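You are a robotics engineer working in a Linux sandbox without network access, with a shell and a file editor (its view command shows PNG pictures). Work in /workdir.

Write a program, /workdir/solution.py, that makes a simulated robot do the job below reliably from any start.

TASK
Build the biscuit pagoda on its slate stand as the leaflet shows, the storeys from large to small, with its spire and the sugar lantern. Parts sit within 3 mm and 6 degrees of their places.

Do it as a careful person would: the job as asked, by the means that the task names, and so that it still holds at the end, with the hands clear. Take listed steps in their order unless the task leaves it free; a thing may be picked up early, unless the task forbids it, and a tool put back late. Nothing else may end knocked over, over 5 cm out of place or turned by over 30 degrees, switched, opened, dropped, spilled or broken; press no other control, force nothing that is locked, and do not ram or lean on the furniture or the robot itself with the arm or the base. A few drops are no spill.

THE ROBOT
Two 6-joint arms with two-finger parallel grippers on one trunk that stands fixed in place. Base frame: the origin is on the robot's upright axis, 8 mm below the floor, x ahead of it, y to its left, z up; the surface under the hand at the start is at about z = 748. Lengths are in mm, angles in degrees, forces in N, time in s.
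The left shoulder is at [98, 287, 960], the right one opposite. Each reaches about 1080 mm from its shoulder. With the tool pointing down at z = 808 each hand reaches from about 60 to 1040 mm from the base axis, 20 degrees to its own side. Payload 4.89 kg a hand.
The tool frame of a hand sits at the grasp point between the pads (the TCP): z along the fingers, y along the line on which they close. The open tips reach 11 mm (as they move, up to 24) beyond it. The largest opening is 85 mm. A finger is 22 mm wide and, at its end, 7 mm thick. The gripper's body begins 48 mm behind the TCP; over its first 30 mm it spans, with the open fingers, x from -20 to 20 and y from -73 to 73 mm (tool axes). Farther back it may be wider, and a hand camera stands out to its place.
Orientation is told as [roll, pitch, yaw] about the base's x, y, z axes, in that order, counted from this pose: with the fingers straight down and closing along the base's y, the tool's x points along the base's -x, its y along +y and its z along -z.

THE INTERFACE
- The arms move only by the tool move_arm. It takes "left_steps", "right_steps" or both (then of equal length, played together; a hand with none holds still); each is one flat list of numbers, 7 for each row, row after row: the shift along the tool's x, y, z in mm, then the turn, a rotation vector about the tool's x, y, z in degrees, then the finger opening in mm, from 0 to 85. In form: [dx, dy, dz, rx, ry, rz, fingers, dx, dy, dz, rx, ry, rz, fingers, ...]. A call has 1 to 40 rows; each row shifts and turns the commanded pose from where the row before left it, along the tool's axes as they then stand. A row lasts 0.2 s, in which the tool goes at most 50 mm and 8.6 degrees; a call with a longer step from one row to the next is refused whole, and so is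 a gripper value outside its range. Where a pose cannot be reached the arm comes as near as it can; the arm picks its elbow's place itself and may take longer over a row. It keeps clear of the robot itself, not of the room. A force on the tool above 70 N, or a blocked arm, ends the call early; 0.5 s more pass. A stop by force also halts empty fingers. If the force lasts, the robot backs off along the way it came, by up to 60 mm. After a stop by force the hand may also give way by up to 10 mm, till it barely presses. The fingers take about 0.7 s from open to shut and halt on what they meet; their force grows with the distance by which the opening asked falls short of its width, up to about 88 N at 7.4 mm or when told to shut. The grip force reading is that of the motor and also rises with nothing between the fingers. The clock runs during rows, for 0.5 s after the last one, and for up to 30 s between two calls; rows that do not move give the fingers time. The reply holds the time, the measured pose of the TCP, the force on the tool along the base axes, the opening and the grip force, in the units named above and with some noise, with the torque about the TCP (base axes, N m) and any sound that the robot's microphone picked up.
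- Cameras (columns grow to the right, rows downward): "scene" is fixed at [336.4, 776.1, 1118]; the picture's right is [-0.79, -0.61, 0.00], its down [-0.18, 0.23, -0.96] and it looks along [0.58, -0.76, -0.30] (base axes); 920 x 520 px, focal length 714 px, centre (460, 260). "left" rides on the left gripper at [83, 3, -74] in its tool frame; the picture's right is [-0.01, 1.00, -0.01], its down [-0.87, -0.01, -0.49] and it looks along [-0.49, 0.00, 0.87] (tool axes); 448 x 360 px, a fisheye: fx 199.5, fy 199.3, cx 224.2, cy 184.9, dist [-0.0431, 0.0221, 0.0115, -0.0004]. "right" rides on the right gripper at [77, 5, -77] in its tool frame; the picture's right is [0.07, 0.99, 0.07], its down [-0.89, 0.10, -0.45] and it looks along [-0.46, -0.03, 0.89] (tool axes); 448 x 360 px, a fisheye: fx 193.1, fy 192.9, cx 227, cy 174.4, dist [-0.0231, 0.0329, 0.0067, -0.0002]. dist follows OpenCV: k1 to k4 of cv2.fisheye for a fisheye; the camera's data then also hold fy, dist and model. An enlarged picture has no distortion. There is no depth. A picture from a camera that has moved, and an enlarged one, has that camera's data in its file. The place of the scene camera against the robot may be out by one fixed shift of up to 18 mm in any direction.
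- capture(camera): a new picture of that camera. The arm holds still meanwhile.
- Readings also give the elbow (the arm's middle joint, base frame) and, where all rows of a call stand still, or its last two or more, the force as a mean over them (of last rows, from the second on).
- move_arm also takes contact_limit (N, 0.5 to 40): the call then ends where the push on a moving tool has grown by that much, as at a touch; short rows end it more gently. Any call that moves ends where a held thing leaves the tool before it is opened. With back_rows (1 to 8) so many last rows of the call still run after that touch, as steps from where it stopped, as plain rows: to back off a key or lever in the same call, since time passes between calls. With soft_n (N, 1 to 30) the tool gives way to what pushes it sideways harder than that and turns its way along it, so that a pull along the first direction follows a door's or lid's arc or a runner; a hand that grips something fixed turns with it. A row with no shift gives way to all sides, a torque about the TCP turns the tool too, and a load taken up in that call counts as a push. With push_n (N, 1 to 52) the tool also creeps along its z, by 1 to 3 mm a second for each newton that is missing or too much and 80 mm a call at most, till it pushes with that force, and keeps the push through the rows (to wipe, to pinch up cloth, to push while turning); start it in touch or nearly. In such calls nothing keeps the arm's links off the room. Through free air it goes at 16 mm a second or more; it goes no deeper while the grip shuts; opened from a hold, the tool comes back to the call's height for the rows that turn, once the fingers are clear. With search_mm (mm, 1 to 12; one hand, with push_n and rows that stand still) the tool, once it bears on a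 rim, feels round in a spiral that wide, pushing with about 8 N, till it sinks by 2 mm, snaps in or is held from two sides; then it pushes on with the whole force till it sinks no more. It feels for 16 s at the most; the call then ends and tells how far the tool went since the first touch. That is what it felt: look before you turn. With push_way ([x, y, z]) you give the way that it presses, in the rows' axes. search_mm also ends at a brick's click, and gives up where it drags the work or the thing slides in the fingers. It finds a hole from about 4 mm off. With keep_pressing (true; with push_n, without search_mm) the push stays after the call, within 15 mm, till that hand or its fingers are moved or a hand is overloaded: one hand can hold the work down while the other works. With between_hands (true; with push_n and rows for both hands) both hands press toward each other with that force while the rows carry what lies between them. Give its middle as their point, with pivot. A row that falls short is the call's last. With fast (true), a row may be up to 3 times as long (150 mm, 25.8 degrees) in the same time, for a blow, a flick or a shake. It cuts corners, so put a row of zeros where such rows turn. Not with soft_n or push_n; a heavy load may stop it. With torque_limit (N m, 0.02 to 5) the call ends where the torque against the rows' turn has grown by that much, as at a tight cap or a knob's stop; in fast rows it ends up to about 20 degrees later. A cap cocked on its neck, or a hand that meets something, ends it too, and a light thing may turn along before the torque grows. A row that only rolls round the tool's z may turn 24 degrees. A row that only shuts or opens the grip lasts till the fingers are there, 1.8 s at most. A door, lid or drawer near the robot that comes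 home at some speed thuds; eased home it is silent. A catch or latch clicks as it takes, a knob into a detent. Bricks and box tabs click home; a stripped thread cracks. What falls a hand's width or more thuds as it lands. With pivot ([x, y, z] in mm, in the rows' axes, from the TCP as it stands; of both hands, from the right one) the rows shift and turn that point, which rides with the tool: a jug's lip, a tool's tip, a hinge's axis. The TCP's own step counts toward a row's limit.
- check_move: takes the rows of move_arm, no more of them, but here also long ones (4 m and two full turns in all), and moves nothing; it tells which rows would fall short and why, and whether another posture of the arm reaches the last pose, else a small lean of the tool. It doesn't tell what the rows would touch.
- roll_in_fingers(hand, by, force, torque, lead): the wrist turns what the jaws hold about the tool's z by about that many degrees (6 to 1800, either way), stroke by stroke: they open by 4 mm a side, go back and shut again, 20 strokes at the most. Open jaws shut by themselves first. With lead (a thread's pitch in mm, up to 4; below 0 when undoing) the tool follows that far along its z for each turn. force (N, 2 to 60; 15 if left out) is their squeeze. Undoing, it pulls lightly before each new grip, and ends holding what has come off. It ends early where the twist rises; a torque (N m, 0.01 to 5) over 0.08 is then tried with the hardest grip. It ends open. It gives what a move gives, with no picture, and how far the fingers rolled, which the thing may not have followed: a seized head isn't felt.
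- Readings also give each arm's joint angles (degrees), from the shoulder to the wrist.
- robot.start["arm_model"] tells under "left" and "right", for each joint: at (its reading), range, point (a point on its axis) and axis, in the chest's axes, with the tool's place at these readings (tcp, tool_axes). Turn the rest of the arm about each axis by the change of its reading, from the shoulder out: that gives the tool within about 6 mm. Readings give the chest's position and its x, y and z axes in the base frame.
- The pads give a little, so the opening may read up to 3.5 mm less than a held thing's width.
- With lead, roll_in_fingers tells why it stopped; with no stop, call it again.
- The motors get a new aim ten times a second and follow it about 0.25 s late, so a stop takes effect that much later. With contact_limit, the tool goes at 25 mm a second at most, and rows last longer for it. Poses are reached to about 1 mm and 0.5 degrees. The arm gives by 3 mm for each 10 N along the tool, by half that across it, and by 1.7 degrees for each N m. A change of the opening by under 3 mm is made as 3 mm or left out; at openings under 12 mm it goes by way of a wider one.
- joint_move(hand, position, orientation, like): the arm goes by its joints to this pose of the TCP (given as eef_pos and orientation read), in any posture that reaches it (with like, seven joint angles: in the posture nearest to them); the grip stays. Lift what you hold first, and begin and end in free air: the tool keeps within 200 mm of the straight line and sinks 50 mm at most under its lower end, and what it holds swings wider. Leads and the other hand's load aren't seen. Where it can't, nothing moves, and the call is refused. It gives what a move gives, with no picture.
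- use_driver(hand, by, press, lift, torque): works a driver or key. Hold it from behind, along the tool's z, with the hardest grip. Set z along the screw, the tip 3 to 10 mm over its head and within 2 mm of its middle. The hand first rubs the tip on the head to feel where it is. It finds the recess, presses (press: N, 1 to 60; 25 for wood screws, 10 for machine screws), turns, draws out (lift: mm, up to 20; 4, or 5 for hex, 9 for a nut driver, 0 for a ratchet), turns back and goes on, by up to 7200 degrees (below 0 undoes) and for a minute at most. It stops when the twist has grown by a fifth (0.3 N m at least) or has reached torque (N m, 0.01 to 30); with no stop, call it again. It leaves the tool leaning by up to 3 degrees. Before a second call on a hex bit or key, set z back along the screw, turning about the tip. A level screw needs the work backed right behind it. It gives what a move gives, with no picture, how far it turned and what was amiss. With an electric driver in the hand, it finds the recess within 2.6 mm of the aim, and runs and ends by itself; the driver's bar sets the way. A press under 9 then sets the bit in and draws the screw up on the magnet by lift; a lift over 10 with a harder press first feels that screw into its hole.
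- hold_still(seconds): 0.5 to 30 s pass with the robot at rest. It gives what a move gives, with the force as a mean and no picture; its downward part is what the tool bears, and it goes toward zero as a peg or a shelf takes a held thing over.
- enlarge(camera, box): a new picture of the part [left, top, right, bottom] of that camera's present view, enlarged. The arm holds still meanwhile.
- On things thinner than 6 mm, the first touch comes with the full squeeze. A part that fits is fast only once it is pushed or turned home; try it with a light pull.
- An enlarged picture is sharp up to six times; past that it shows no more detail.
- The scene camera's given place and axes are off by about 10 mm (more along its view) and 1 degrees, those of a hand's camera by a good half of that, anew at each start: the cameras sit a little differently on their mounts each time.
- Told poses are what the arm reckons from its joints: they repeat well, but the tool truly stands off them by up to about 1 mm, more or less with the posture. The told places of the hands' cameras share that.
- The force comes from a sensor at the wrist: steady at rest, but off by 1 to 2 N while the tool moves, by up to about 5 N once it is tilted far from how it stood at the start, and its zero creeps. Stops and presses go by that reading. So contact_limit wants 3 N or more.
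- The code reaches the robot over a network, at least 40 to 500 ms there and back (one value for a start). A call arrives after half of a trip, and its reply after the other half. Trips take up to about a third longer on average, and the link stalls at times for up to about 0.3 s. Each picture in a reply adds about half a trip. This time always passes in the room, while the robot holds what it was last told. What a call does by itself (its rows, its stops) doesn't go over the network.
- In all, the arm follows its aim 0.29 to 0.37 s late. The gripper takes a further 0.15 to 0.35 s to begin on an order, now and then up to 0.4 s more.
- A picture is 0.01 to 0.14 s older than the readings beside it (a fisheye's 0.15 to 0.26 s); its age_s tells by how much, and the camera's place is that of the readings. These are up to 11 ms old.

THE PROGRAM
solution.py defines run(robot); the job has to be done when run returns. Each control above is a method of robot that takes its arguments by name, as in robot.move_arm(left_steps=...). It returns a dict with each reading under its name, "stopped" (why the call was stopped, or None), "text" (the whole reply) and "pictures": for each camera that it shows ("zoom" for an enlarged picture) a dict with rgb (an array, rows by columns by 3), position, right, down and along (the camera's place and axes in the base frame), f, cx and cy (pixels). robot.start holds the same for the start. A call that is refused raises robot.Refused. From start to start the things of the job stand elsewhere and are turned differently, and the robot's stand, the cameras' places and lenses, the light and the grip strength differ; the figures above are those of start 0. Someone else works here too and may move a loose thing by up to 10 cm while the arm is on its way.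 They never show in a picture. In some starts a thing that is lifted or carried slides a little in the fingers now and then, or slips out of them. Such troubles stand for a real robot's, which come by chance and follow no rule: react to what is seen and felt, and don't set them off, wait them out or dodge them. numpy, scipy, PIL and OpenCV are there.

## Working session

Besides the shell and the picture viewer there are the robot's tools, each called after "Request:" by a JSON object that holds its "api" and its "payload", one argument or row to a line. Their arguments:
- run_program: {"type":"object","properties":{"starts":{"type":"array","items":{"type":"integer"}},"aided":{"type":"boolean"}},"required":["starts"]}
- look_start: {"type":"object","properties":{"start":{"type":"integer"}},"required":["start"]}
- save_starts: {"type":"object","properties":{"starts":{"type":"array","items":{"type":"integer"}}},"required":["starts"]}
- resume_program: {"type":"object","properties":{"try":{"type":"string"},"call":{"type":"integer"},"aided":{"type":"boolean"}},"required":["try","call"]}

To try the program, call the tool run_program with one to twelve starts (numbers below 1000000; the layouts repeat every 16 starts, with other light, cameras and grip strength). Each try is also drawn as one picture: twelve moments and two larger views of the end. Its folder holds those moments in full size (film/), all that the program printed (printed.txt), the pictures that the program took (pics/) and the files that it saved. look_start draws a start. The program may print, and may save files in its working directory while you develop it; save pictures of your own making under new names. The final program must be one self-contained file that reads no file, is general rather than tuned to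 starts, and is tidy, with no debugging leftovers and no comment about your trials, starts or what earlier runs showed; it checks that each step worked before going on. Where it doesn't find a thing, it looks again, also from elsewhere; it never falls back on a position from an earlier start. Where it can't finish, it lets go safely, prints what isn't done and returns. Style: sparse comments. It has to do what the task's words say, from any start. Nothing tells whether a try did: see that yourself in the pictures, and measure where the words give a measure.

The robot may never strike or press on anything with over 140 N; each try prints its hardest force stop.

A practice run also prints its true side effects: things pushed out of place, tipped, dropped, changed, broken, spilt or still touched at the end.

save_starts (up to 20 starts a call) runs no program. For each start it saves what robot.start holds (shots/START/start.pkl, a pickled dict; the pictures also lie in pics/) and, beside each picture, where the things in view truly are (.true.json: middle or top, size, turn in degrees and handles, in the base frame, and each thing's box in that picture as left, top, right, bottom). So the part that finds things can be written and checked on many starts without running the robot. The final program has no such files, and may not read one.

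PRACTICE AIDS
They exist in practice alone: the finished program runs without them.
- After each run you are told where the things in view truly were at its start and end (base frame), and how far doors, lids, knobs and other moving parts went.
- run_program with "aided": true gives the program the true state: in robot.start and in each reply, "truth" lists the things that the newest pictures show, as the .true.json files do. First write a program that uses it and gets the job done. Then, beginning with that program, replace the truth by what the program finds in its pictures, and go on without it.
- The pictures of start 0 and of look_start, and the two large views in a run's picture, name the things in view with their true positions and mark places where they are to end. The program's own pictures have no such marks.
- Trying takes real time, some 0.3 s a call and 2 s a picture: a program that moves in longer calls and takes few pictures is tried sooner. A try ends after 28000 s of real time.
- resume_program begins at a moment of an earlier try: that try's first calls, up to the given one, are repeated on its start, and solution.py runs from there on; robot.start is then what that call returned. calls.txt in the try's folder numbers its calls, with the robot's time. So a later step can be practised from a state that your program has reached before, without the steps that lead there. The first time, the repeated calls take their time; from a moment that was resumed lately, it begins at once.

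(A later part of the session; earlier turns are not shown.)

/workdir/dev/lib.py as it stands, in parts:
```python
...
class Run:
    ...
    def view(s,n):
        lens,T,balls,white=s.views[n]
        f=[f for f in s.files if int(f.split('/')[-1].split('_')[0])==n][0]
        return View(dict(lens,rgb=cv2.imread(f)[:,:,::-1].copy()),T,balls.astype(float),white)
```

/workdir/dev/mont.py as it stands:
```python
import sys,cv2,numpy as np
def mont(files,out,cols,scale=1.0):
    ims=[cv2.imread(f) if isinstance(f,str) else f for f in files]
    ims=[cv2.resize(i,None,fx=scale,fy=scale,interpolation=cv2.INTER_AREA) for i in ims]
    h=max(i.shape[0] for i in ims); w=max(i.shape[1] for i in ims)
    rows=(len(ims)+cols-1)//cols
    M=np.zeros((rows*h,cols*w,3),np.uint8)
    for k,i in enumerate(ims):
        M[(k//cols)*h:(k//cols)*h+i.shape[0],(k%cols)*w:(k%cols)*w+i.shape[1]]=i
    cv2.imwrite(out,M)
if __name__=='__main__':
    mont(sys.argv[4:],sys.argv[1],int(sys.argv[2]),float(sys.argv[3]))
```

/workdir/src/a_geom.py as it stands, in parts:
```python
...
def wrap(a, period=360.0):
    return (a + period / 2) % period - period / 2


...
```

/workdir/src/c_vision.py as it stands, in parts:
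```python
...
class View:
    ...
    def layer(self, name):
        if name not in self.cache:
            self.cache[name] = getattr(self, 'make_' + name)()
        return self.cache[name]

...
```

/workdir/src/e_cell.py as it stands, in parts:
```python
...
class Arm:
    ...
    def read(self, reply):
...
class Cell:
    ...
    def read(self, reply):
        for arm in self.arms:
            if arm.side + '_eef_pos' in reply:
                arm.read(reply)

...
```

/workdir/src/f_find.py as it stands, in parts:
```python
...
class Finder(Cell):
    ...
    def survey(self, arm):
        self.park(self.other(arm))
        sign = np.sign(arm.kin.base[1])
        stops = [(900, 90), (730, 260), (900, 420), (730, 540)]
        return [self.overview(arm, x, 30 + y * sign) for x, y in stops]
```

```bash
cd /workdir && cat src/c_vision.py
```

```text
# ---------------------------------------------------------------- pictures and model fitting

def camera_pose(picture):
    u, _, v = np.linalg.svd(np.column_stack([picture['right'], picture['down'], picture['along']]))
    return pose(picture['position'], u @ v)


def lens_project(lens, q):
    if lens.get('model') == 'fisheye':
        r = np.maximum(np.hypot(q[..., 0], q[..., 1]), 1e-6)
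        t = np.minimum(np.arctan2(r, q[..., 2]), 1.7)
        k, t2 = lens['dist'], t * t
        gain = t * (1 + t2 * (k[0] + t2 * (k[1] + t2 * (k[2] + t2 * k[3])))) / r
    else:
        gain = 1 / np.maximum(q[..., 2], 1e-3)
    return np.stack([lens['cx'] - 0.5 + lens['f'] * gain * q[..., 0],
                     lens['cy'] - 0.5 + lens.get('fy', lens['f']) * gain * q[..., 1]], -1)


def behind_balls(balls, points, eye):
    centre, radius = balls[:, :3] - eye, balls[:, 3] + 1.2
    far = np.linalg.norm(centre, axis=1)
    keep = far > radius + 4
    ray = points - eye
    length = np.linalg.norm(ray, axis=1)[:, None]
    along = (ray / length) @ centre[keep].T
    t = np.clip(along, 0, length)
    return (far[keep] ** 2 - 2 * t * along + t * t < radius[keep] ** 2).any(1)


def in_sight(points, eye, balls, bodies):
    seen = ~behind_balls(balls, points, eye)
    for body in bodies:
        if seen.any():
            seen[seen] = ~body.hides(points[seen], eye)
    return seen


def sample(image, uv):
    flat = uv.reshape(-1, 2).astype(np.float32)
    padded = np.zeros((max(1, -(-len(flat) // 1024)) * 1024, 2), np.float32)
    padded[:len(flat)] = np.clip(flat, -9999, 9999)
    out = cv2.remap(image, padded.reshape(-1, 1024, 2), None, cv2.INTER_LINEAR, borderMode=cv2.BORDER_REPLICATE)
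    return out.reshape(len(padded), -1)[:len(flat)].reshape(uv.shape[:-1] + image.shape[2:])


def ramp(x, a, b):
    return np.clip((x - a) / (b - a), 0, 1)


class View:
    """A picture with its camera's pose and the robot's bulk at that moment."""
    BINS = 8

    def __init__(self, picture, T, balls, white=(1, 1, 1)):
        self.lens = {k: v for k, v in picture.items() if k != 'rgb'}
        self.rgb = np.asarray(picture['rgb'], np.uint8)
        self.T, self.balls, self.white = T, balls, np.array(white, np.float32)
        self.shift = np.zeros(3)
        self.cache = {}

    @property
    def eye(self):
        return self.T[:3, 3] + self.shift

    def project(self, points):
        return lens_project(self.lens, (points - self.eye) @ self.T[:3, :3])

    def inside(self, uv, margin=3):
        h, w = self.rgb.shape[:2]
        ok = (uv[..., 0] > margin) & (uv[..., 0] < w - 1 - margin) & (uv[..., 1] > margin) & (uv[..., 1] < h - 1 - margin)
        if self.lens.get('model') == 'fisheye':
            ok &= np.hypot(uv[..., 0] - self.lens['cx'], uv[..., 1] - self.lens['cy']) < 1.08 * self.lens['f']
        return ok

    def sees(self, points, bodies):
        seen = self.inside(self.project(points))
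        if seen.any():
            seen[seen] = in_sight(points[seen], self.eye, self.balls, bodies)
        return seen

    def pixels_per_mm(self, point):
        side = axes(point - self.eye, self.T[:3, 1])[:, :2].T
        return float(np.linalg.norm(self.project(point + side) - self.project(point), axis=1).mean())

    def layer(self, name):
        if name not in self.cache:
            self.cache[name] = getattr(self, 'make_' + name)()
        return self.cache[name]

    def make_smooth(self):
        return cv2.GaussianBlur(self.rgb.astype(np.float32), (0, 0), 0.8)

    def make_slope(self):
        return [cv2.Sobel(self.layer('smooth'), -1, dx, 1 - dx, scale=0.125) for dx in (1, 0)]

    def make_floor(self):
        gx, gy = self.layer('slope')
        return max(1.0, 2.2 * float(np.percentile(np.sqrt((gx * gx + gy * gy).sum(2))[self.rgb.max(2) > 8], 30)))

    def make_chroma(self):
        r, g, b = cv2.split(np.log(self.layer('smooth') / self.white + 10))
        return r - g, g - b

    def make_amber(self):
        red, yellow = self.layer('chroma')
        return ramp(red + yellow, 0.4, 0.65) * ramp(red, 0.0, 0.08) * ramp(yellow - 0.6 * np.minimum(red, 0.45), 0.05, 0.2)

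    def make_green(self):
        red, yellow = self.layer('chroma')
        return ramp(-red, 0.02, 0.08) * ramp(yellow, 0.1, 0.25)

    def make_chamfer(self):
        """Distance to the nearest edge of each direction."""
        gx, gy = self.layer('slope')
        best = (gx * gx + gy * gy).argmax(2)[..., None]
        gx, gy = (np.take_along_axis(g, best, 2)[..., 0] for g in (gx, gy))
        floor = 40 * self.layer('floor')
        edge = cv2.Canny((gx * 40).astype(np.int16), (gy * 40).astype(np.int16), floor, 2 * floor, L2gradient=True) > 0
        way = np.arctan2(gy, gx) / np.pi * self.BINS
        return np.stack([cv2.distanceTransform((~(edge & (np.abs(wrap(way - k, self.BINS)) < 1))).astype(np.uint8),
                                               cv2.DIST_L2, 3) for k in range(self.BINS)])


class Trace:
    """The edges of one body that one view should show, and the picture's edges near them."""

    def __init__(self, view, body, others):
        self.view, self.body = view, body
        local, along, kind = body.shape.features(body.local(view.eye))
        seen = view.sees(body.world(local), [body] + [b for b in others if b.name != body.name])
        self.local, self.kind = local[seen], kind[seen]
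        self.points = body.world(self.local)
        self.uv = view.project(self.points)
        self.tangent = unit(view.project(self.points + 0.1 * along[seen] @ body.T[:3, :3].T) - self.uv)
        self.normal = self.tangent[:, ::-1] * (1, -1)
        self.zoom = view.pixels_per_mm(body.middle)

    def __len__(self):
        return len(self.uv)

    def match(self, reach):
        view = self.view
        span = min(max(2.0, reach * self.zoom), 30.0)
        line = int(np.clip(round(2.6 * self.zoom), 3, 24))
        count = int(2 * span) + line + 1
        s = np.arange(-count, count + 1) / 2
        uv = (self.uv[:, None, None] + s[None, :, None, None] * self.normal[:, None, None]
              + np.array([-1.3, 0, 1.3])[None, None, :, None] * self.tangent[:, None, None])
        gx, gy = (sample(g, uv).mean(2) for g in view.layer('slope'))
        across, along = (np.linalg.norm(gx * d[:, None, :1] + gy * d[:, None, 1:], axis=2)
                         for d in (self.normal, self.tangent))
        strength = across / view.layer('floor')
        usable = across > 2 * along
        icing = self.kind == ICING
        if icing.any():
            red = ndimage.gaussian_filter1d(sample(view.layer('chroma')[0], uv[icing]).mean(2), line / 4, axis=1)
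            strength[icing] = (red - (np.roll(red, line, 1) + np.roll(red, -line, 1)) / 2) / 0.05
            usable[icing] = red - np.maximum(np.roll(red, line, 1), np.roll(red, -line, 1)) > 0.02
        a, b, c = strength[:, :-2], strength[:, 1:-1], strength[:, 2:]
        peak = (b >= a) & (b > c) & (b > 1) & usable[:, 1:-1] & (np.abs(s[1:-1]) <= span)
        place = s[1:-1] + 0.25 * (a - c) / np.minimum(a - 2 * b + c, -1e-6)
        order = np.argsort(-b * peak, axis=1)[:, :3]
        self.strength = np.take_along_axis(b * peak, order, 1)
        self.offsets = np.where(self.strength > 0, np.take_along_axis(place, order, 1), 999.0) / self.zoom
        self.slope = np.stack([((view.project(self.points + 0.1 * e) - self.uv) * self.normal).sum(1)
                               for e in (X, Y, Z)], 1) * 10 / self.zoom
        return self

    def hits(self):
        return np.abs(self.offsets).min(1) < max(0.4, 0.8 / self.zoom)


def nudged(body, step):
    return pose(body.middle + step[:3], rot(step[3:])) @ shifted(body.T, -body.middle)


def refine(views, loose, others=(), reaches=(2.0, 1.2, 0.7), jitter=0.3):
    """Fits bodies to the pictures' edges. loose gives each body's doubt as (mm, degrees)."""
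    bodies = list(loose)
    prior = [b.at(b.T) for b in bodies]
    scene = bodies + [b for b in others if b.name not in {x.name for x in bodies}]
    size = 6 * len(bodies) + 3 * len(views)
    stiff = 1 / np.concatenate([np.repeat(loose[b], 3) for b in bodies] + [np.full(3 * len(views), jitter)]) ** 2
    for view in views:
        view.shift = np.zeros(3)
    for reach in reaches:
        slopes, offsets, strengths, noise = [], [], [], []
        for (k, view), (i, body) in itertools.product(enumerate(views), enumerate(bodies)):
            trace = Trace(view, body, scene)
            if len(trace):
                g = trace.match(reach).slope
                J = np.zeros((len(g), size))
                J[:, 6 * i:6 * i + 6] = np.c_[g, np.radians(np.cross(trace.points - body.middle, g))]
                J[:, 6 * len(bodies) + 3 * k:][:, :3] = -g
                slopes.append(J)
                offsets.append(trace.offsets)
                strengths.append(trace.strength)
                noise.append(np.full(len(g), np.hypot(0.12, 0.3 / trace.zoom)))
        if not slopes:
            return
        J, offsets, strengths, noise = (np.concatenate(x) for x in (slopes, offsets, strengths, noise))
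        moved = np.concatenate([np.r_[b.middle - p.middle, rotvec(b.T @ inv(p.T))] for b, p in zip(bodies, prior)]
                               + [v.shift for v in views])
        trust = np.sqrt(strengths / np.maximum(strengths[:, :1], 3))
        step, rows = np.zeros(size), np.arange(len(J))
        for width in np.geomspace(reach / 2, reach / 8, 7):
            miss = offsets - (J @ step)[:, None]
            weight = trust / (1 + (miss / np.maximum(width, 1.5 * noise)[:, None]) ** 2) ** 2
            pick = weight.argmax(1)
            w = weight[rows, pick] / (2.5 * noise) ** 2
            step = np.linalg.solve(J.T @ (J * w[:, None]) + np.diag(stiff), J.T @ (w * offsets[rows, pick]) - stiff * moved)
        for i, body in enumerate(bodies):
            body.T = nudged(body, step[6 * i:6 * i + 6])
        for view, d in zip(views, step[6 * len(bodies):].reshape(-1, 3)):
            view.shift = view.shift + d


def agreement(views, body, others=()):
    """Share of the body's edges that the pictures bear out, lowered where its colour is missing."""
    hits = np.concatenate([[]] + [t.match(1.0).hits() for t in (Trace(v, body, others) for v in views) if len(t)])
    if len(hits) < 12:
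        return 0.0
    if not body.shape.colour:
        return float(hits.mean())
    shape = body.shape
    pick = np.flatnonzero(shape.coloured(shape.skin))
    pick = pick[::1 + len(pick) // 250]
    points, normals = body.world(shape.skin[pick]), shape.normals[pick] @ body.T[:3, :3].T
    tint = [[0.7]]
    for view in views:
        p = points[(unit(view.eye - points) * normals).sum(1) > 0.35]
        p = p[view.sees(p, [body] + [b for b in others if b.name != body.name])]
        tint.append(sample(view.layer(shape.colour), view.project(p)))
    return float(hits.mean() * ramp(np.concatenate(tint).mean(), 0.0, 0.45))


def snap(views, body, doubt, others=(), frame=np.eye(3), tries=700):
    """Random search for the pose near the present one whose edges fit best. doubt: six spreads along the frame's axes."""
    rng = np.random.default_rng(0)
    traces = [t for t in (Trace(v, body, others) for v in views) if len(t)]
    if not traces:
        return
    doubt, centre = np.array(doubt, float), body.middle
    sets = []
    for t in traces:
        pick = rng.permutation(len(t))[:130]
        way = np.rint(np.arctan2(t.normal[pick, 1], t.normal[pick, 0]) / np.pi * View.BINS).astype(int) % View.BINS
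        sets.append((t, (t.points[pick] - centre).astype(np.float32), way, 0.55 * (t.kind[pick] == ICING)))
    steps = np.vstack([np.zeros(6), rng.normal(size=(2 * tries, 6)) * doubt])
    spread = max(doubt[:3].max(), np.radians(doubt[3:].max()) * body.radius * 0.6, 1.0)
    for blur in np.geomspace(0.6 * spread, 0.4, 6):
        R = Rotation.from_rotvec(steps[:, 3:] @ frame.T, degrees=True).as_matrix().astype(np.float32)
        score = 0
        for t, points, way, slack in sets:
            field = t.view.layer('chamfer')
            uv = t.view.project(points @ R.transpose(0, 2, 1) + (centre + steps[:, :3] @ frame.T)[:, None])
            u, v = (np.clip(uv[..., i] + 0.5, 0, field.shape[2 - i] - 1).astype(int) for i in (0, 1))
            miss = np.maximum((field[way, v, u] - 0.5) / t.zoom - slack, 0)
            score = score + (1 / (1 + (miss / blur) ** 2)).sum(1)
        best = steps[np.argsort(-score)[:20]]
        steps = np.vstack([best, best[rng.integers(20, size=tries)] + rng.normal(size=(tries, 6)) * doubt * 0.6 * blur / spread])
    body.T = nudged(body, np.r_[frame @ best[0, :3], frame @ best[0, 3:]])


def track(views, body, doubt, others=(), frame=np.eye(3)):
    """Fits one body from its present pose and from a wider search, and keeps the better fit."""
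    results = []
    for search in (False, True):
        trial = body.at(body.T)
        if search:
            snap(views, trial, doubt, others, frame)
        refine(views, {trial: (max(doubt[:3]), max(doubt[3:]))}, others)
        results.append((agreement(views, trial, others) - 0.01 * search, trial.T))
        for view in views:
            view.shift = np.zeros(3)
    quality, body.T = max(results, key=lambda r: r[0])
    return quality
```

```bash
cd /workdir && cat src/d_kin.py src/e_cell.py
```

```text
# ---------------------------------------------------------------- the arms

def tip_reach(opening):
    return 11 + 0.925 * (np.sqrt(57.15 ** 2 - (opening / 2 - 4.9) ** 2) - 43.0)


def chain(a, b, radius, count):
    return np.c_[np.linspace(a, b, count), np.full(count, radius)]


def hand_balls(opening, camera):
    """The gripper and its camera as balls (x, y, z, radius) in the tool frame; the pads come first."""
    h, tip = opening / 2, tip_reach(opening)
    pads = [chain((x, h + 3.5, tip - 3.5), (x, h + 3.5, tip - 35), 3.5, 7) for x in (-7.5, -2.5, 2.5, 7.5)]
    finger = [chain((x, h + 8, tip - 11), (x, h + 9, tip - 35), 5.5, 4) for x in (-3, 3)]
    knuckle = (52 + 0.26 * h, -53 - 0.5 * h)
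    for x in (-1, 1):
        finger += [chain((6 * x, h + 11, tip - 45), (6 * x, h + 23, tip - 51), 9, 2),
                   chain((11 * x, h + 9, tip - 48), (11 * x, 14, -72), 8, 5),
                   chain((5 * x, h + 23, tip - 56), (5 * x, *knuckle), 10, 4),
                   chain((5 * x, *knuckle), (5 * x, 36, -86), 11, 3)]
    mirror = np.array([1, -1, 1, 1])
    pads, finger = np.vstack(pads), np.vstack(finger)
    case = apply(camera, (0, 0, -13))
    return np.vstack([pads, pads * mirror, finger, finger * mirror,
                      chain((0, -22, -69), (0, 22, -69), 22, 3), chain((0, 0, -95), (0, 0, -170), 41, 4),
                      [[*case, 28]], chain(case + (-20, 0, -14), (38, 0, -122), 10, 4), [[-50, 0, -108, 26]]])


class Kinematics:
    """Closed-form kinematics of one arm in the posture family that it starts in."""

    def __init__(self, model, chest):
        keep = [0, 1, 3, 4, 5, 6]
        self.at = np.array(model['at'])[keep]
        self.range = np.array(model['range'])[keep]
        point = apply(chest, np.array(model['point'])[keep])
        axis = unit(np.array(model['axis'])[keep] @ chest[:3, :3].T)
        tcp = apply(chest, model['tcp'])
        tool = chest[:3, :3] @ np.array(model['tool_axes']).T
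        self.base = np.array([point[0][0], point[0][1], point[1][2]])
        side = axis[1]
        flat = point - np.outer(point @ side, side)
        self.upper, self.fore = norm(flat[2] - flat[1]), norm(flat[3] - flat[2])
        self.hand = (tcp - point[4]) @ tool[:, 2]
        wrist = tcp - self.hand * tool[:, 2]
        self.link = abs((wrist - point[4]) @ axis[4])
        self.offset = (wrist - self.base) @ side
        self.fore_offset = (point[3] - self.base) @ side
        self.roll_sign = np.sign(axis[5] @ tool[:, 2])
        self.roll_zero = 0.0
        self.roll_zero = self.at[5] - self.roll(pose(tcp, tool))

    def frame(self, p, z):
        wrist = p - self.hand * z
        d = wrist - self.base
        out = heading(bearing(d) - np.degrees(np.arcsin(np.clip(self.offset / max(np.hypot(d[0], d[1]), 1), -1, 1))))
        side = np.array([-out[1], out[0], 0.0])
        return wrist, out, side, unit(cross(z, side))

    def roll(self, T):
        link = self.frame(T[:3, 3], T[:3, 2])[3]
        return wrap(self.roll_zero + self.roll_sign * angle_about(T[:3, 2], -link, T[:3, 0]))

    def with_roll(self, p, z, roll):
        link = self.frame(p, z)[3]
        x = rot(z * self.roll_sign * (roll - self.roll_zero)) @ -link
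        return pose(p, np.column_stack([x, cross(z, x), z]))

    def spare(self, T):
        """Reach left over at this pose in mm; negative where it is out of reach or near a singularity."""
        wrist, out, side, link = self.frame(T[:3, 3], T[:3, 2])
        d = wrist - self.link * link - self.base
        if abs(T[:3, 2] @ side) > 0.94 or d @ out < 200 or abs(self.roll(T)) > self.range[5][1] - 4:
            return -100.0
        return self.upper + self.fore - float(np.hypot(d @ out, d[2]))

    def balls(self, T):
        wrist, out, side, link = self.frame(T[:3, 3], T[:3, 2])
        knee = wrist - self.link * link
        r, z = (knee - self.base) @ out, knee[2] - self.base[2]
        span = min(np.hypot(r, z), self.upper + self.fore - 0.01)
        rise = np.arctan2(z, r) + np.arccos(np.clip((self.upper ** 2 + span ** 2 - self.fore ** 2) / (2 * self.upper * span), -1, 1))
        elbow = self.base + self.upper * (np.cos(rise) * out + np.sin(rise) * Z)
        end = knee + side * (self.fore_offset - self.offset)
        away = side * np.sign(self.offset)
        return np.vstack([chain(wrist + 50 * T[:3, 2], wrist - 25 * T[:3, 2], 45, 3),
                          chain(wrist - 40 * link, knee - 20 * link, 45, 3),
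                          chain(knee - 40 * away, end - 20 * away, 45, 4),
                          chain(end, elbow + side * self.fore_offset, 47, 10),
                          chain(elbow, elbow + away * 150, 66, 4),
                          chain(elbow + away * 138, self.base + away * 138, 60, 8)])

    def between(self, A, B, shares):
        """Poses along the straight line from A to B, rolling the last joint the way that its range allows."""
        za, zb = A[:3, 2], B[:3, 2]
        ra, rb = self.roll(A), self.roll(B)
        bend = unit(cross(za, zb)) * angle(za, zb)
        return [self.with_roll(A[:3, 3] + t * (B[:3, 3] - A[:3, 3]), rot(bend * t) @ za, ra + t * (rb - ra)) for t in shares]

    def path(self, A, B, step=30.0, swing=7.0, ease=True):
        count = max(1, int(np.ceil(norm(B[:3, 3] - A[:3, 3]) / step)))
        while True:
            pace = np.r_[0.15, 0.5, np.ones(count - 1), 0.5, 0.15] if ease else np.ones(count)
            way = self.between(A, B, np.cumsum(pace) / pace.sum())
            worst = max(gap(a, b)[1] for a, b in zip([A] + way, way))
            if worst <= swing or count > 300:
                return way
            count = max(count + 1, int(count * worst / swing))


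class Setback(Exception):
    """A step didn't work; it is taken up again after a fresh look."""


class Arm:
    def __init__(self, side, start):
        self.side = side
        self.kin = Kinematics(start['arm_model'][side], pose(start['chest position'], np.array(start['chest axes']).T))
        self.bias, self.mount, self.white = np.zeros(3), np.eye(4), np.ones(3)
        self.held, self.hold = None, None
        self.opening = 85.0
        self.read(start)
        picture = start['pictures'][side]
        self.lens = {k: v for k, v in picture.items() if k != 'rgb'}
        self.picture_size = np.array(picture['rgb'].shape[1::-1])
        self.told_camera = inv(self.T) @ camera_pose(picture)

    @property
    def camera(self):
        return self.told_camera @ self.mount

    def read(self, reply):
        R = Rotation.from_euler('xyz', reply[self.side + '_orientation'], degrees=True).as_matrix() @ DOWN
        self.T = pose(np.array(reply[self.side + '_eef_pos']) + self.bias, R)
        self.width = float(np.clip(reply[self.side + '_width'], 0, 85))
        self.squeeze = reply[self.side + '_finger_force']
        self.force = np.array(reply[self.side + '_ft_force'])
        if self.held:
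            self.held.T = self.T @ self.hold

    def balls(self, way, opening=None):
        hand = hand_balls(self.width if opening is None else opening, self.told_camera)
        return np.array([np.vstack([np.c_[apply(T, hand[:, :3]), hand[:, 3]], self.kin.balls(T)]) for T in way])


class Cell:
    """Moves the arms clear of everything known and takes the pictures."""
    TABLE = 748.0

    def __init__(self, robot):
        self.robot = robot
        self.arms = [Arm(side, robot.start) for side in ('left', 'right')]
        self.bodies = []
        self.board = self.TABLE + 12
        self.clutter = 85.0
        self.back = 1000.0

    def other(self, arm):
        return self.arms[1 - self.arms.index(arm)]

    def nearest_arms(self, point):
        return sorted(self.arms, key=lambda a: norm(a.kin.base - point))

    def known(self, *without):
        names = {b.name for b in without if b}
        return [b for b in self.bodies if b.T is not None and b.name not in names]

    # -- clearance

    def room(self, arm, way, opening=None, without=None, load=None, floor=None):
        """Least clearance of the arm and its load at each pose; negative where a pose is out of reach."""
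        if min(arm.kin.spare(T) for T in way) < 3:
            return np.full(len(way), -99.0)
        balls = arm.balls(way, opening)
        bulky = balls[..., 3] > 6
        height = balls[..., 2] - balls[..., 3] - self.board
        level = self.clutter if floor is None else np.where(bulky, 8.0, floor - self.board)
        behind = np.where(bulky, self.back + 0.45 * height - balls[..., 0] - balls[..., 3], 99)
        room = np.minimum(height - level, behind).min(1)
        if load:
            body, hold = load
            skin = apply(hold, body.shape.skin[::1 + len(body.shape.skin) // 150] * body.scale)
            carried = np.array([np.c_[apply(T, skin), np.zeros(len(skin))] for T in way])
            room = np.minimum(room, carried[..., 2].min(1) - self.board - self.clutter)
            balls = np.concatenate([balls, carried], 1)
        for body in self.known(without, arm.held):
            near = np.linalg.norm(balls[..., :3] - body.middle, axis=2) < balls[..., 3] + body.radius + 25
            if near.any():
                clear = np.full(near.shape, 99.0)
                clear[near] = body.distance(balls[near][:, :3]) - balls[near][:, 3] - 3 * (balls[near][:, 3] > 6)
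                room = np.minimum(room, clear.min(1))
        return room

    def apart(self, arm, way):
        other = self.other(arm)
        mine, its = arm.balls(way), other.balls([other.T])[0]
        keep = (its[:, 3] > 12) | (np.arange(len(its)) % 4 == 0)
        mine, its = mine[:, keep].reshape(-1, 4), its[keep]
        return float((cdist(mine[:, :3], its[:, :3]) - mine[:, 3:] - its[:, 3]).min())

    def route(self, arm, goal):
        """Corners of a clear way to the goal, or None."""
        start, kin = arm.T, arm.kin
        load = (arm.held, arm.hold) if arm.held else None
        ends = [min(3.0, self.room(arm, [T], load=load)[0] - 1) for T in (start, goal)]
        apart = min(30.0, self.apart(arm, [start, goal]) - 3)

        def free(way):
            need = np.minimum(*(end + 0.2 * np.array([sum(gap(T, E)) for T in way]) for end, E in zip(ends, (start, goal))))
            return (self.room(arm, way, load=load) > np.minimum(need, 18)).all() and self.apart(arm, way) > apart

        nodes = []
        for T, E in ((start, goal), (goal, start)):
            inward = unit((kin.base - T[:3, 3]) * (1, 1, 0))
            level = Z * (E[2, 3] - T[2, 3])
            nodes += [shifted(T, d) for d in (25 * Z, 70 * Z, 160 * Z, level + 25 * Z, -60 * T[:3, 2], -130 * T[:3, 2],
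                                              30 * inward + 50 * Z, 130 * inward + 20 * Z, 200 * inward + 100 * Z)]
        rng = np.random.default_rng(1)
        nodes += [shifted(T, rng.uniform((-260, -140, -20), (60, 140, 220))) for T in kin.between(start, goal, rng.uniform(size=30))]
        nodes = [start, goal] + ([] if free(kin.path(start, goal, 20)) else [T for T in nodes if free([T])])
        if len(nodes) == 2:
            return [goal] if free(kin.path(start, goal, 20)) else None
        marks = np.array([[*T[:3, 3], *(90 * T[:3, 2]), 1.2 * kin.roll(T)] for T in nodes])
        cost = cdist(marks, marks) + 40
        checked = set()
        for _ in range(150):
            before = dijkstra(cost, directed=False, indices=0, return_predecessors=True)[1]
            if before[1] < 0:
                break
            order = [1]
            while order[0]:
                order.insert(0, before[order[0]])
            for i, j in zip(order, order[1:]):
                if (i, j) not in checked and not free(kin.path(nodes[i], nodes[j], 20)):
                    cost[i, j] = cost[j, i] = 0
                    break
                checked.add((i, j))
            else:
                return [nodes[i] for i in order[1:]]
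        return None

    # -- motion

    def read(self, reply):
        for arm in self.arms:
            if arm.side + '_eef_pos' in reply:
                arm.read(reply)

    def play(self, arm, way, **options):
        """Drives the tool through these poses; returns why it stopped early, or None."""
        steps = [inv(a) @ b for a, b in zip([arm.T] + way, way)]
        rows = [[*D[:3, 3], *rotvec(D), arm.opening] for D in steps]
        for i in range(0, len(rows), 40):
            reply = self.robot.move_arm(**{arm.side + '_steps': [float(x) for row in rows[i:i + 40] for x in row]}, **options)
            self.read(reply)
            if reply['stopped']:
                return reply['stopped']
        return None

    def wait(self, seconds=0.6):
        self.read(self.robot.hold_still(seconds=seconds))

    def set_fingers(self, arm, opening):
        arm.opening = float(np.clip(opening, 0, 85))
        self.play(arm, [arm.T] * 3)

    def slide(self, arm, goal, step=10.0, limit=None):
        way = arm.kin.path(arm.T, goal, step, ease=not limit)
        return self.play(arm, way, **({'contact_limit': limit} if limit else {}))

    def settle(self, arm, goal, point=None, within=(0.25, 0.35)):
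        """Works off the arm's own tracking error, as judged at a point that rides with the tool."""
        mark = np.zeros(3) if point is None else apply(inv(arm.T), point)
        for _ in range(6):
            if norm(apply(arm.T, mark) - apply(goal, mark)) < within[0] and gap(arm.T, goal)[1] < within[1]:
                return
            self.play(arm, arm.kin.path(arm.T, goal, 2.0, 1.0, ease=False) + [goal] * 2)

    def travel(self, arm, goal, make_room=True):
        for _ in range(3):
            corners = self.route(arm, goal) if self.apart(arm, [goal]) > 25 else None
            if corners is None and make_room and not self.other(arm).held:
                self.park(self.other(arm))
                corners = self.route(arm, goal)
            if corners is None:
                raise Setback('no clear way for the %s arm' % arm.side)
            way = []
            for a, b in zip([arm.T] + corners, corners):
                way += arm.kin.path(a, b, 30.0 if arm.held else 40.0)
            stopped = self.play(arm, way)
            if stopped and arm.held:
                raise Setback(stopped)
            if not stopped and np.all(np.less(gap(arm.T, goal), (5, 2))):
                return
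        raise Setback('the %s arm did not arrive' % arm.side)

    def park(self, arm):
        home = pose((520, arm.kin.base[1], self.board + 250), DOWN)
        if sum(gap(arm.T, home)) > 20:
            self.travel(arm, home, make_room=False)

    # -- pictures

    def view_of(self, arm, picture):
        balls = np.vstack([a.balls([a.T])[0] for a in self.arms])
        return View(picture, shifted(camera_pose(picture), arm.bias) @ arm.mount, balls, arm.white)

    def capture(self, arm):
        return self.view_of(arm, self.robot.capture(camera=arm.side)['pictures'][arm.side])

    def zoom(self, arm, centre, radius):
        q = apply(inv(arm.T @ arm.camera), centre)
        if q[2] < 0.45 * norm(q):
            return self.capture(arm)
        half = np.clip(radius * norm(q) / q[2] ** 2, 0.17, 0.8)
        uv = lens_project(arm.lens, np.array([(*corner, 1) for corner in square(half, *(q[:2] / q[2]))]))
        low = np.maximum([uv[[0, 3], 0].max(), uv[[0, 1], 1].max()], 0)
        high = np.minimum([uv[[1, 2], 0].min(), uv[[2, 3], 1].min()], arm.picture_size)
        if (high - low).min() < 16:
            return self.capture(arm)
        box = [int(round(x)) for x in (*low, *high)]
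        return self.view_of(arm, self.robot.enlarge(camera=arm.side, box=box)['pictures']['zoom'])

    def eye_pose(self, arm, centre, azimuth, elevation, distance, spin=0.0):
        """Tool pose from which the camera sees the centre from that direction, past the fingers."""
        toward = -rot(heading(azimuth - 90) * elevation) @ heading(azimuth)
        R = axes(toward, heading(azimuth - 90)) @ rot(Z * spin) @ rot(Y * 15)
        return pose(centre - toward * distance - R @ arm.camera[:3, 3], R)

    def viewpoint(self, arm, centre, subjects, elevation, distance, taken=(), facing=None):
        """A clear pose that shows the subjects well, from another direction than the eyes already taken."""
        home = bearing(arm.kin.base - centre)
        options = []
        for swing, rise, more, spin in itertools.product(range(-90, 91, 15), (0, -10, 12, 25), (0, 60, 130, 220), (0, -45, 45)):
            T = self.eye_pose(arm, centre, home + swing, elevation + rise, distance + more, spin)
            eye = apply(T, arm.camera[:3, 3])
            cost = abs(swing) / 300 + abs(rise) / 60 + more / 300 + abs(spin) / 200 + sum(gap(arm.T, T)) / 2000
            cost += sum(max(0, 55 - angle(eye - centre, e - centre)) / 25 for e in taken)
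            if facing is not None:
                cost += 2 * max(0, 0.6 - abs(unit(eye - centre) @ facing))
            options.append((cost, T, eye))
        best, tried = (np.inf, None), 0
        for cost, T, eye in sorted(options, key=lambda o: o[0]):
            if cost > best[0] or tried > 30:
                break
            if arm.kin.spare(T) < 15 or self.room(arm, [T])[0] < 22 or self.apart(arm, [T]) < 45:
                continue
            tried += 1
            balls = np.vstack([arm.balls([T])[0], self.other(arm).balls([self.other(arm).T])[0]])
            for body in subjects:
                points = body.world(body.shape.features(body.local(eye))[0][::4])
                cost += 2.5 * (1 - in_sight(points, eye, balls, self.known(body)).mean()) / len(subjects)
            best = min(best, (cost, T), key=lambda o: o[0])
        return best[1]

    def look(self, arm, centre, radius, subjects, count=2, elevation=45, distance=220, facing=None, taken=()):
        views = []
        for _ in range(count):
            T = self.viewpoint(arm, centre, subjects, elevation, distance, [*taken, *(v.eye for v in views)], facing)
            if T is None:
                raise Setback('no viewpoint for the %s arm' % arm.side)
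            if sum(gap(arm.T, T)) > 30:
                self.travel(arm, T)
                self.wait()
            views.append(self.zoom(arm, centre, radius))
        return views
```

```bash
cd /workdir && cat src/f_find.py dev/wrap.py dev/run_survey.py dev/lib.py
```

```text
# ---------------------------------------------------------------- finding things

WORK_LOW, WORK_HIGH = np.array([540.0, -660.0]), np.array([1140.0, 760.0])


def stand_guesses(view, level, scale, count=4, cell=2.0):
    """Likely poses of the stand, by matching its plan against the picture as seen from above."""
    plan = lattice(WORK_LOW - 60, WORK_HIGH + 60, cell)
    uv = view.project(np.dstack([plan, np.full(plan.shape[:2], level - 4)]))
    grey = np.log(sample(view.layer('smooth'), uv).mean(2) + 10)
    grey[~view.inside(uv)] = np.median(grey[view.inside(uv)])
    patch = lattice((-130, -130), (130, 130), cell)
    found = []
    for yaw in range(0, 360, 5):
        x, y = np.moveaxis(patch @ rot(Z * yaw)[:2, :2] / scale + (25, 0), 2, 0)
        edge = np.maximum(np.abs(x - 25) - 105, np.abs(y) - 70)
        rim, plinth = (edge > 2) & (edge < 12), np.maximum(np.abs(x), np.abs(y)) < 34
        slate = (edge < 0) & ~plinth
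        scores = [cv2.matchTemplate(grey, (m / m.sum()).astype(np.float32), cv2.TM_CCORR) for m in (rim, plinth, slate)]
        mottle = cv2.matchTemplate(grey * grey, (slate / slate.sum()).astype(np.float32), cv2.TM_CCORR) - scores[2] ** 2
        score = np.minimum(scores[0], scores[1]) + 0.3 * scores[0] - 1.3 * scores[2] - np.sqrt(np.abs(mottle))
        i, j = np.unravel_index(score.argmax(), score.shape)
        middle = np.r_[plan[i + len(patch) // 2, j + len(patch) // 2], level]
        found.append((score[i, j], pose(middle - 25 * scale * heading(yaw), rot(Z * yaw))))
    guesses = []
    for _, T in sorted(found, key=lambda f: -f[0]):
        if all(gap(T, G)[0] > 30 or gap(T, G)[1] > 20 for G in guesses):
            guesses.append(T)
    return guesses[:count]


def solve_mount(shots, stand, known_scale):
    """Camera mount, stand pose and kit scale that best explain where the stand's edges were seen."""
    def unpack(x):
        return pose(x[:3], rot(x[3:6])), stand.T @ pose(x[6:9], rot(x[9:12])), stand.scale + x[12] / 100

    def misfit(x):
        mount, T, scale = unpack(x)
        parts = [x[:13] / (8, 8, 8, 1, 1, 1, 50, 50, 50, 1, 1, 20, 0.03 if known_scale else 4), x[13:] / 0.2]
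        for (lens, local, uv), shift in zip(shots, x[13:].reshape(-1, 3)):
            camera = shifted(camera_pose(lens), shift) @ mount
            parts.append((lens_project(lens, apply(inv(camera) @ T, local * scale)) - uv).ravel() / 0.4)
        return np.concatenate(parts)

    result = least_squares(misfit, np.zeros(13 + 3 * len(shots)), method='lm')
    return (*unpack(result.x), float(np.sqrt(np.mean(result.fun ** 2))))


class Finder(Cell):
    """Calibrates the hand cameras on the stand and keeps track of where the parts are."""

    def __init__(self, robot):
        super().__init__(robot)
        self.stand = Body('slate stand', Stand(), scale=0.96)
        self.bodies.append(self.stand)
        self.placed = []

    def overview(self, arm, x, y):
        for back in (0, 60, 120, 200):
            T = self.eye_pose(arm, np.array([x - back, y, self.board]), 180, 68, 310)
            if arm.kin.spare(T) > 10 and self.room(arm, [T])[0] > 25:
                self.travel(arm, T)
                break
        self.wait()
        return self.capture(arm)

    def find_stand(self, arm):
        sign = np.sign(arm.kin.base[1])
        for x, y in ((830, 120), (780, -60), (800, 300), (700, 100)):
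            view = self.overview(arm, x, y * sign)
            fits = []
            for T in stand_guesses(view, self.board + 24 * self.stand.scale, self.stand.scale):
                trial = self.stand.at(T)
                fits.append((track([view], trial, (5, 5, 8, 0.7, 0.7, 3)), trial.T))
            quality, T = max(fits, key=lambda f: f[0])
            if quality > 0.55:
                self.stand.T = T
                return
        raise Setback('the slate stand is not to be seen')

    def calibration_shots(self, arm, stand, known_scale):
        shots, whites, error = [], [], np.inf
        for swing, elevation, distance, spin in ((0, 60, 330, 0), (0, 65, 215, 0), (-50, 52, 240, 0), (-20, 55, 240, -80),
                                                 (0, 38, 260, 0), (50, 52, 240, 0), (20, 55, 240, 80), (0, 60, 260, 140)):
            centre = stand.world((12, 0, 0))
            poses = [self.eye_pose(arm, centre, bearing(arm.kin.base - centre) + swing * share, elevation - drop, distance + more, spin)
                     for more, share, drop in itertools.product((0, 40, 90), (1, 0.7), (0, 8, 16))]
            T = next((T for T in poses if arm.kin.spare(T) > 15 and self.room(arm, [T])[0] > 15), None)
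            if T is None:
                continue
            self.travel(arm, T)
            self.wait(0.8)
            view = self.zoom(arm, centre, 95)
            seen = stand.at(stand.T)
            track([view], seen, (9, 9, 9, 1.5, 1.5, 2))
            refine([view], {seen: (20, 10)}, jitter=0.01)
            if agreement([view], seen) < 0.6:
                continue
            trace = Trace(view, seen, [])
            shots.append((view.lens, trace.local[::5], trace.uv[::5]))
            arm.mount, stand.T, stand.scale, error = solve_mount(shots, stand.at(stand.T), known_scale or len(shots) < 4)
            around = view.project(seen.world(lattice((-120, -105, -24), (170, 105, -24), 10).reshape(-1, 3)))
            colours = sample(view.layer('smooth'), around[view.inside(around)])
            whites += [c / c[1] for c in colours[colours[:, 1] > np.percentile(colours[:, 1], 75)] if c.max() < 250]
        if whites:
            arm.white = np.median(whites, axis=0)
        return len(shots) >= 6 and error < 1.0

    def calibrate(self):
        first, second = self.arms
        for _ in range(4):
            self.park(second)
            self.find_stand(first)
            if not self.calibration_shots(first, self.stand, False):
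                continue
            self.board = self.stand.world((0, 0, -24))[2]
            self.park(first)
            twin = self.stand.at(self.stand.T)
            if self.calibration_shots(second, twin, True) and np.all(np.less(gap(twin.T, self.stand.T), (3.5, 0.8))):
                second.bias = self.stand.T[:3, 3] - twin.T[:3, 3]
                second.T = shifted(second.T, second.bias)
                return
        raise Setback('the cameras could not be calibrated on the stand')

    def survey(self, arm):
        self.park(self.other(arm))
        sign = np.sign(arm.kin.base[1])
        stops = [(900, 90), (730, 260), (900, 420), (730, 540)]
        return [self.overview(arm, x, 30 + y * sign) for x, y in stops]


# ---- dev wrapper
import pickle as _pk, time as _time, traceback as _tb
np.set_printoptions(precision=2,suppress=True,linewidth=200)
class Spy:
    def __init__(s,r,n=0): s.r=r; s.n=n; s.start=r.start; s.Refused=r.Refused; s.clock=0; s.truth=r.start.get('truth')
    def __getattr__(s,name):
        if name.startswith('__'): raise AttributeError(name)
        f=getattr(s.r,name)
        def g(**kw):
            s.n+=1
            try: rep=f(**kw)
            except s.r.Refused as e:
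                log('REFUSED',name,e); raise
            s.clock=rep.get('clock',s.clock)
            if rep.get('truth'): s.truth=rep['truth']
            for p in rep.get('pictures',{}).values(): p['call']=s.n; p['truth']=rep.get('truth')
            if name=='move_arm':
                h='left' if 'left_steps' in kw else 'right'
                extra=[l for l in rep['text'].split('\n') if not l.startswith(('clock','left_','right_','chest'))]
                log(' mv',h[0],len(kw[h+'_steps'])//7,kw.get('contact_limit',''),rep[h+'_eef_pos'],rep[h+'_orientation'],'F',rep[h+'_ft_force'],'w',round(kw[h+'_steps'][-1],1),rep[h+'_width'],rep[h+'_finger_force'],rep['stopped'] or '',extra or '')
            return rep
        return g
SPY=[None]; REC=[]; VIEWS={}; DEPTH=[0]; LOG=[]
def log(*a): LOG.append('[%d %.0f] '%(SPY[0].n,SPY[0].clock)+' '.join(str(x) for x in a))
def brief(T): return 'None' if T is None else '%s %s'%(T[:3,3].round(2),Rotation.from_matrix(T[:3,:3]).as_euler('xyz',degrees=True).round(2))
def _bs(bs): return [(b.name,b.T.copy(),b.scale) for b in bs]
_vi=View.__init__
def _vinit(s,*a,**k):
    _vi(s,*a,**k); VIEWS[s.lens.get('call')]=(s.lens,s.T,s.balls.astype(np.float32),s.white)
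View.__init__=_vinit
def _wrap_track(f):
    def g(views,body,doubt,others=(),*a,**k):
        before=_bs([body]); DEPTH[0]+=1
        try: q=f(views,body,doubt,others,*a,**k)
        finally: DEPTH[0]-=1
        if not DEPTH[0]:
            REC.append(dict(kind='track',views=[v.lens['call'] for v in views],before=before,after=_bs([body]),others=_bs(others),doubt=doubt))
            log('R%d track'%(len(REC)-1),body.name,REC[-1]['views'],'q %.2f'%q,brief(body.T),'moved %.2f %.2f'%gap(before[0][1],body.T))
        return q
    return g
def _wrap_refine(f):
    def g(views,loose,others=(),*a,**k):
        before=_bs(loose); f(views,loose,others,*a,**k)
        if not DEPTH[0] and len(views)>1:
            REC.append(dict(kind='refine',views=[v.lens['call'] for v in views],before=before,after=_bs(loose),others=_bs(others),loose=list(loose.values()),shifts=[v.shift for v in views],kw=k))
            log('R%d refine'%(len(REC)-1),REC[-1]['views'],'; '.join('%s %.2f %.2f'%(b.name,*gap(x[1],b.T)) for b,x in zip(loose,before)),'shifts',*[v.shift for v in views])
    return g
track=_wrap_track(track); refine=_wrap_refine(refine)
def _trace(cls,name,quiet=False):
    f=getattr(cls,name)
    def show(x):
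        if isinstance(x,Body): return x.name
        if isinstance(x,Arm): return x.side
        if isinstance(x,np.ndarray) and x.shape==(4,4): return brief(x)
        if isinstance(x,View): return 'v%s'%x.lens.get('call')
        if isinstance(x,(list,tuple)): return '('+', '.join(show(y) for y in x[:8])+')'
        if isinstance(x,float): return '%.2f'%x
        return str(x)[:80].replace('\n','')
    def g(s,*a,**k):
        log('>',name,*[show(x) for x in a]); t=_time.process_time(); DEPTH[0]+=quiet
        try: r=f(s,*a,**k)
        except Setback as e:
            log('!! SETBACK in',name,e); raise
        finally: DEPTH[0]-=quiet
        log('<',name,show(r),'cpu %.1f'%(_time.process_time()-t)); return r
    setattr(cls,name,g)
_sm=solve_mount
def solve_mount(*a):
    r=_sm(*a); log('mount',brief(r[0]),'stand',brief(r[1]),'s %.4f err %.2f'%r[2:]); return r
def dump():
    _pk.dump(dict(rec=REC,views=VIEWS),open('rec.pkl','wb')); open('log.txt','w').write('\n'.join(LOG)+'\n')
for n in ('find_stand','calibration_shots','survey'): _trace(Finder,n)
def run(robot):
    SPY[0]=Spy(robot)
    try:
        f=Finder(SPY[0]); f.calibrate()
        v=f.survey(f.arms[1])+f.survey(f.arms[0])
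        _pk.dump(dict(views=[x.lens['call'] for x in v],stand=f.stand.T,scale=f.stand.scale,board=f.board),open('survey.pkl','wb'))
        print('ok',f.arms[1].bias,f.stand.scale,[a.white for a in f.arms],'cpu',_time.process_time())
    finally: dump()
import sys,pickle,glob,time
sys.path.insert(0,'/workdir/dev')
from mont import mont
for f in sorted(glob.glob('/workdir/src/*.py')): exec(compile(open(f).read(),f,'exec'))
np.set_printoptions(precision=2,suppress=True,linewidth=170)
def draw(view,bodies,others=(),up=1,balls=False,label=''):
    im=cv2.resize(view.rgb[:,:,::-1],None,fx=up,fy=up,interpolation=cv2.INTER_CUBIC)
    for b in bodies:
        t=Trace(view,b,list(bodies)+list(others))
        if not len(t): continue
        for u,h in zip((t.uv+.5)*up-.5,t.match(1.0).hits()):
            cv2.circle(im,(int(u[0]*16),int(u[1]*16)),14,(255,60,0) if h else (255,0,255),-1,cv2.LINE_AA,4)
    if balls:
        for b in view.balls:
            if norm(b[:3]-view.eye)>b[3]+20 and (b[:3]-view.eye)@view.T[:3,2]>20:
                u=view.project(b[:3])*up
                if np.abs(u).max()<3000: cv2.circle(im,(int(u[0]),int(u[1])),int(b[3]*view.pixels_per_mm(b[:3])*up),(0,255,0),1)
    if label: cv2.putText(im,label,(4,16),0,0.55,(0,0,255),2)
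    return im
def brief(T): return '%s %s'%(T[:3,3].round(2),Rotation.from_matrix(T[:3,:3]).as_euler('xyz',degrees=True).round(2))
class Run:
    def __init__(s,d):
        s.d=d if d.startswith('/') else '/workdir/runs/'+d
        D=pickle.load(open(s.d+'/rec.pkl','rb')); s.rec=D['rec']; s.views=D['views']
        s.files=sorted(f for f in glob.glob(s.d+'/pics/*.png'))
    def view(s,n):
        lens,T,balls,white=s.views[n]
        f=[f for f in s.files if int(f.split('/')[-1].split('_')[0])==n][0]
        return View(dict(lens,rgb=cv2.imread(f)[:,:,::-1].copy()),T,balls.astype(float),white)
```

```bash
cd /workdir && ls runs/006_start8 runs/006_start8/pics | head -80; head -30 runs/006_start8/calls.txt | cut -c1-200; cat runs/006_start8/printed.txt | tail -3; python -c "
import pickle
D=pickle.load(open('runs/006_start8/rec.pkl','rb')); print(sorted(D['views'])); print(pickle.load(open('runs/006_start8/survey.pkl','rb')))"; cat dev/mont.py
```

```text
runs/006_start8:
calls.txt
film
film.png
log.txt
pics
printed.txt
rec.pkl
solution.py
survey.pkl

runs/006_start8/pics:
000_left.json
000_left.png
000_right.json
000_right.png
000_scene.json
000_scene.png
005_left.json
005_left.png
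009_zoom.json
009_zoom.png
013_zoom.json
013_zoom.png
016_zoom.json
016_zoom.png
021_zoom.json
021_zoom.png
025_zoom.json
025_zoom.png
028_zoom.json
028_zoom.png
033_zoom.json
033_zoom.png
037_zoom.json
037_zoom.png
043_zoom.json
043_zoom.png
046_zoom.json
046_zoom.png
050_zoom.json
050_zoom.png
054_zoom.json
054_zoom.png
058_zoom.json
058_zoom.png
062_zoom.json
062_zoom.png
066_zoom.json
066_zoom.png
070_zoom.json
070_zoom.png
074_right.json
074_right.png
078_right.json
078_right.png
081_right.json
081_right.png
085_right.json
085_right.png
090_left.json
090_left.png
093_left.json
093_left.png
097_left.json
097_left.png
100_left.json
100_left.png
1 2.4 s move_arm
2 5.1 s move_arm
3 6.3 s hold_still
4 6.5 s capture
5 10.2 s move_arm
6 11.8 s hold_still
7 12.0 s enlarge
8 14.5 s move_arm
9 16.0 s hold_still
10 16.2 s enlarge
11 19.5 s move_arm
12 21.0 s hold_still
13 21.1 s enlarge
14 25.9 s move_arm
15 27.4 s hold_still
16 27.6 s enlarge
17 31.6 s move_arm
18 33.1 s hold_still
19 33.3 s enlarge
20 36.6 s move_arm
21 38.1 s hold_still
22 38.3 s enlarge
23 43.1 s move_arm
24 44.6 s hold_still
25 44.7 s enlarge
26 48.9 s move_arm
27 50.4 s hold_still
28 50.6 s enlarge
29 57.6 s move_arm
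30 61.2 s move_arm
ok [ 1.51 -0.78  0.09] 0.9794615271898283 [array([0.98, 1.  , 0.92], dtype=float32), array([1.04, 1.  , 0.9 ], dtype=float32)] cpu 5.517905452
[4, 7, 10, 13, 16, 19, 22, 25, 28, 32, 35, 38, 41, 44, 47, 50, 53, 56, 59, 62, 65, 69, 72, 75, 78]
{'views': [56, 59, 62, 65, 69, 72, 75, 78], 'stand': array([[ 9.86375174e-01, -1.64511259e-01,  2.47948104e-04,
         7.90534674e+02],
       [ 1.64511377e-01,  9.86375021e-01, -5.70128507e-04,
        -2.21588032e+01],
       [-1.50777258e-04,  6.03150890e-04,  9.99999807e-01,
         7.76668281e+02],
       [ 0.00000000e+00,  0.00000000e+00,  0.00000000e+00,
         1.00000000e+00]]), 'scale': np.float64(0.9794615271898283), 'board': np.float64(753.161209011265)}
import sys,cv2,numpy as np
def mont(files,out,cols,scale=1.0):
    ims=[cv2.imread(f) if isinstance(f,str) else f for f in files]
    ims=[cv2.resize(i,None,fx=scale,fy=scale,interpolation=cv2.INTER_AREA) for i in ims]
    h=max(i.shape[0] for i in ims); w=max(i.shape[1] for i in ims)
    rows=(len(ims)+cols-1)//cols
    M=np.zeros((rows*h,cols*w,3),np.uint8)
    for k,i in enumerate(ims):
        M[(k//cols)*h:(k//cols)*h+i.shape[0],(k%cols)*w:(k%cols)*w+i.shape[1]]=i
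    cv2.imwrite(out,M)
if __name__=='__main__':
    mont(sys.argv[4:],sys.argv[1],int(sys.argv[2]),float(sys.argv[3]))
```

```bash
cd /workdir && python - <<'E'
import re
s=open('dev/lib.py').read()
s=s.replace("s.files=sorted(f for f in glob.glob(s.d+'/pics/*.png'))","s.files=sorted((f for f in glob.glob(s.d+'/pics/*.png') if not f.split('/')[-1].startswith('000_')),key=lambda f:int(f.split('/')[-1].split('_')[0]))")
s=s.replace("f=[f for f in s.files if int(f.split('/')[-1].split('_')[0])==n][0]","f=s.files[lens['idx']] if 'idx' in lens else s.files[sorted(s.views).index(n)]")
open('dev/lib.py','w').write(s)
s=open('dev/wrap.py').read()
s=s.replace("s.clock=0;","s.clock=0; s.idx=0;")
s=s.replace("for p in rep.get('pictures',{}).values(): p['call']=s.n; p['truth']=rep.get('truth')","for p in rep.get('pictures',{}).values(): p['call']=s.n; p['truth']=rep.get('truth'); p['idx']=s.idx; s.idx+=1")
open('dev/wrap.py','w').write(s)
E
cat > dev/t2.py <<'E'
exec(open('/workdir/dev/lib.py').read())
r=Run(sys.argv[1]); S=pickle.load(open(r.d+'/survey.pkl','rb'))
ims=[]
for n in S['views']:
    v=r.view(n); ims.append(v.rgb[:,:,::-1].copy())
for n in S['views']:
    v=r.view(n); m=np.dstack([v.rgb.mean(2)*0.3,v.layer('green')*255,v.layer('amber')*255]).astype(np.uint8); ims.append(m)
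mont(ims,'/workdir/pics/m1.png',4)
for t in r.view(S['views'][0]).lens['truth']: print(t)
E
python dev/t2.py 006_start8
```

```text
{'name': 'slate pagoda stand', 'centre': [814.0, -18.0, 765.0], 'size': [206.0, 137.0, 24.0], 'yaw': 9.0, 'tilt': 0, 'foot_top_z': [753.0, 777.0]}
{'name': 'large wall biscuit', 'centre': [991.0, 316.0, 788.0], 'size': [86.0, 7.0, 51.0], 'yaw': -108.0, 'tilt': 180, 'foot_top_z': [762.0, 813.0]}
{'name': 'large chocolate roof', 'centre': [919.0, -191.0, 766.0], 'size': [129.0, 129.0, 25.0], 'yaw': 86.0, 'tilt': 0, 'foot_top_z': [753.0, 779.0]}
{'name': 'large wall biscuit', 'centre': [775.0, 252.0, 788.0], 'size': [86.0, 7.0, 51.0], 'yaw': -108.0, 'tilt': 0, 'foot_top_z': [762.0, 813.0]}
{'name': 'middle wall biscuit', 'centre': [864.0, 223.0, 788.0], 'size': [74.0, 7.0, 51.0], 'yaw': -108.0, 'tilt': 180, 'foot_top_z': [762.0, 813.0]}
{'name': 'small wall biscuit', 'centre': [952.0, 195.0, 788.0], 'size': [63.0, 7.0, 51.0], 'yaw': -108.0, 'tilt': 0, 'foot_top_z': [762.0, 813.0]}
{'name': 'middle chocolate roof', 'centre': [907.0, -342.0, 766.0], 'size': [114.0, 114.0, 25.0], 'yaw': -83.0, 'tilt': 0, 'foot_top_z': [753.0, 779.0]}
{'name': 'small wall biscuit', 'centre': [903.0, 344.0, 788.0], 'size': [63.0, 7.0, 51.0], 'yaw': -108.0, 'tilt': 180, 'foot_top_z': [762.0, 813.0]}
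{'name': 'small chocolate roof', 'centre': [768.0, -189.0, 766.0], 'size': [98.0, 98.0, 25.0], 'yaw': 82.0, 'tilt': 0, 'foot_top_z': [753.0, 779.0]}
{'name': 'middle wall biscuit', 'centre': [815.0, 373.0, 788.0], 'size': [74.0, 7.0, 51.0], 'yaw': -108.0, 'tilt': 0, 'foot_top_z': [762.0, 813.0]}
{'name': 'gilded chocolate spire', 'centre': [608.0, -280.0, 750.0], 'size': [20.0, 20.0, 77.0], 'yaw': -96.0, 'tilt': 98, 'foot_top_z': [732.0, 767.0]}
{'name': 'sugar lantern', 'centre': [766.0, -233.0, 778.0], 'size': [29.0, 29.0, 66.0], 'yaw': 2.0, 'tilt': 50, 'foot_top_z': [744.0, 812.0]}
{'name': 'white prep board', 'centre': [868.0, 14.0, 748.0], 'size': [855.0, 344.0, 12.0], 'yaw': -94.0, 'tilt': 0, 'foot_top_z': [742.0, 753.0]}
{'name': 'ornament holder', 'centre': [767.0, -317.0, 762.0], 'size': [118.0, 88.0, 17.0], 'yaw': -94.0, 'tilt': 0, 'foot_top_z': [753.0, 770.0]}
{'name': 'leaflet', 'centre': [1204.0, -9.0, 874.0], 'size': [420.0, 193.0, 265.0], 'yaw': -103.0, 'tilt': 0, 'foot_top_z': [742.0, 1007.0]}
{'name': 'biscuit holder', 'centre': [883.0, 284.0, 760.0], 'size': [206.0, 225.0, 14.0], 'yaw': 72.0, 'tilt': 0, 'foot_top_z': [753.0, 767.0]}
```

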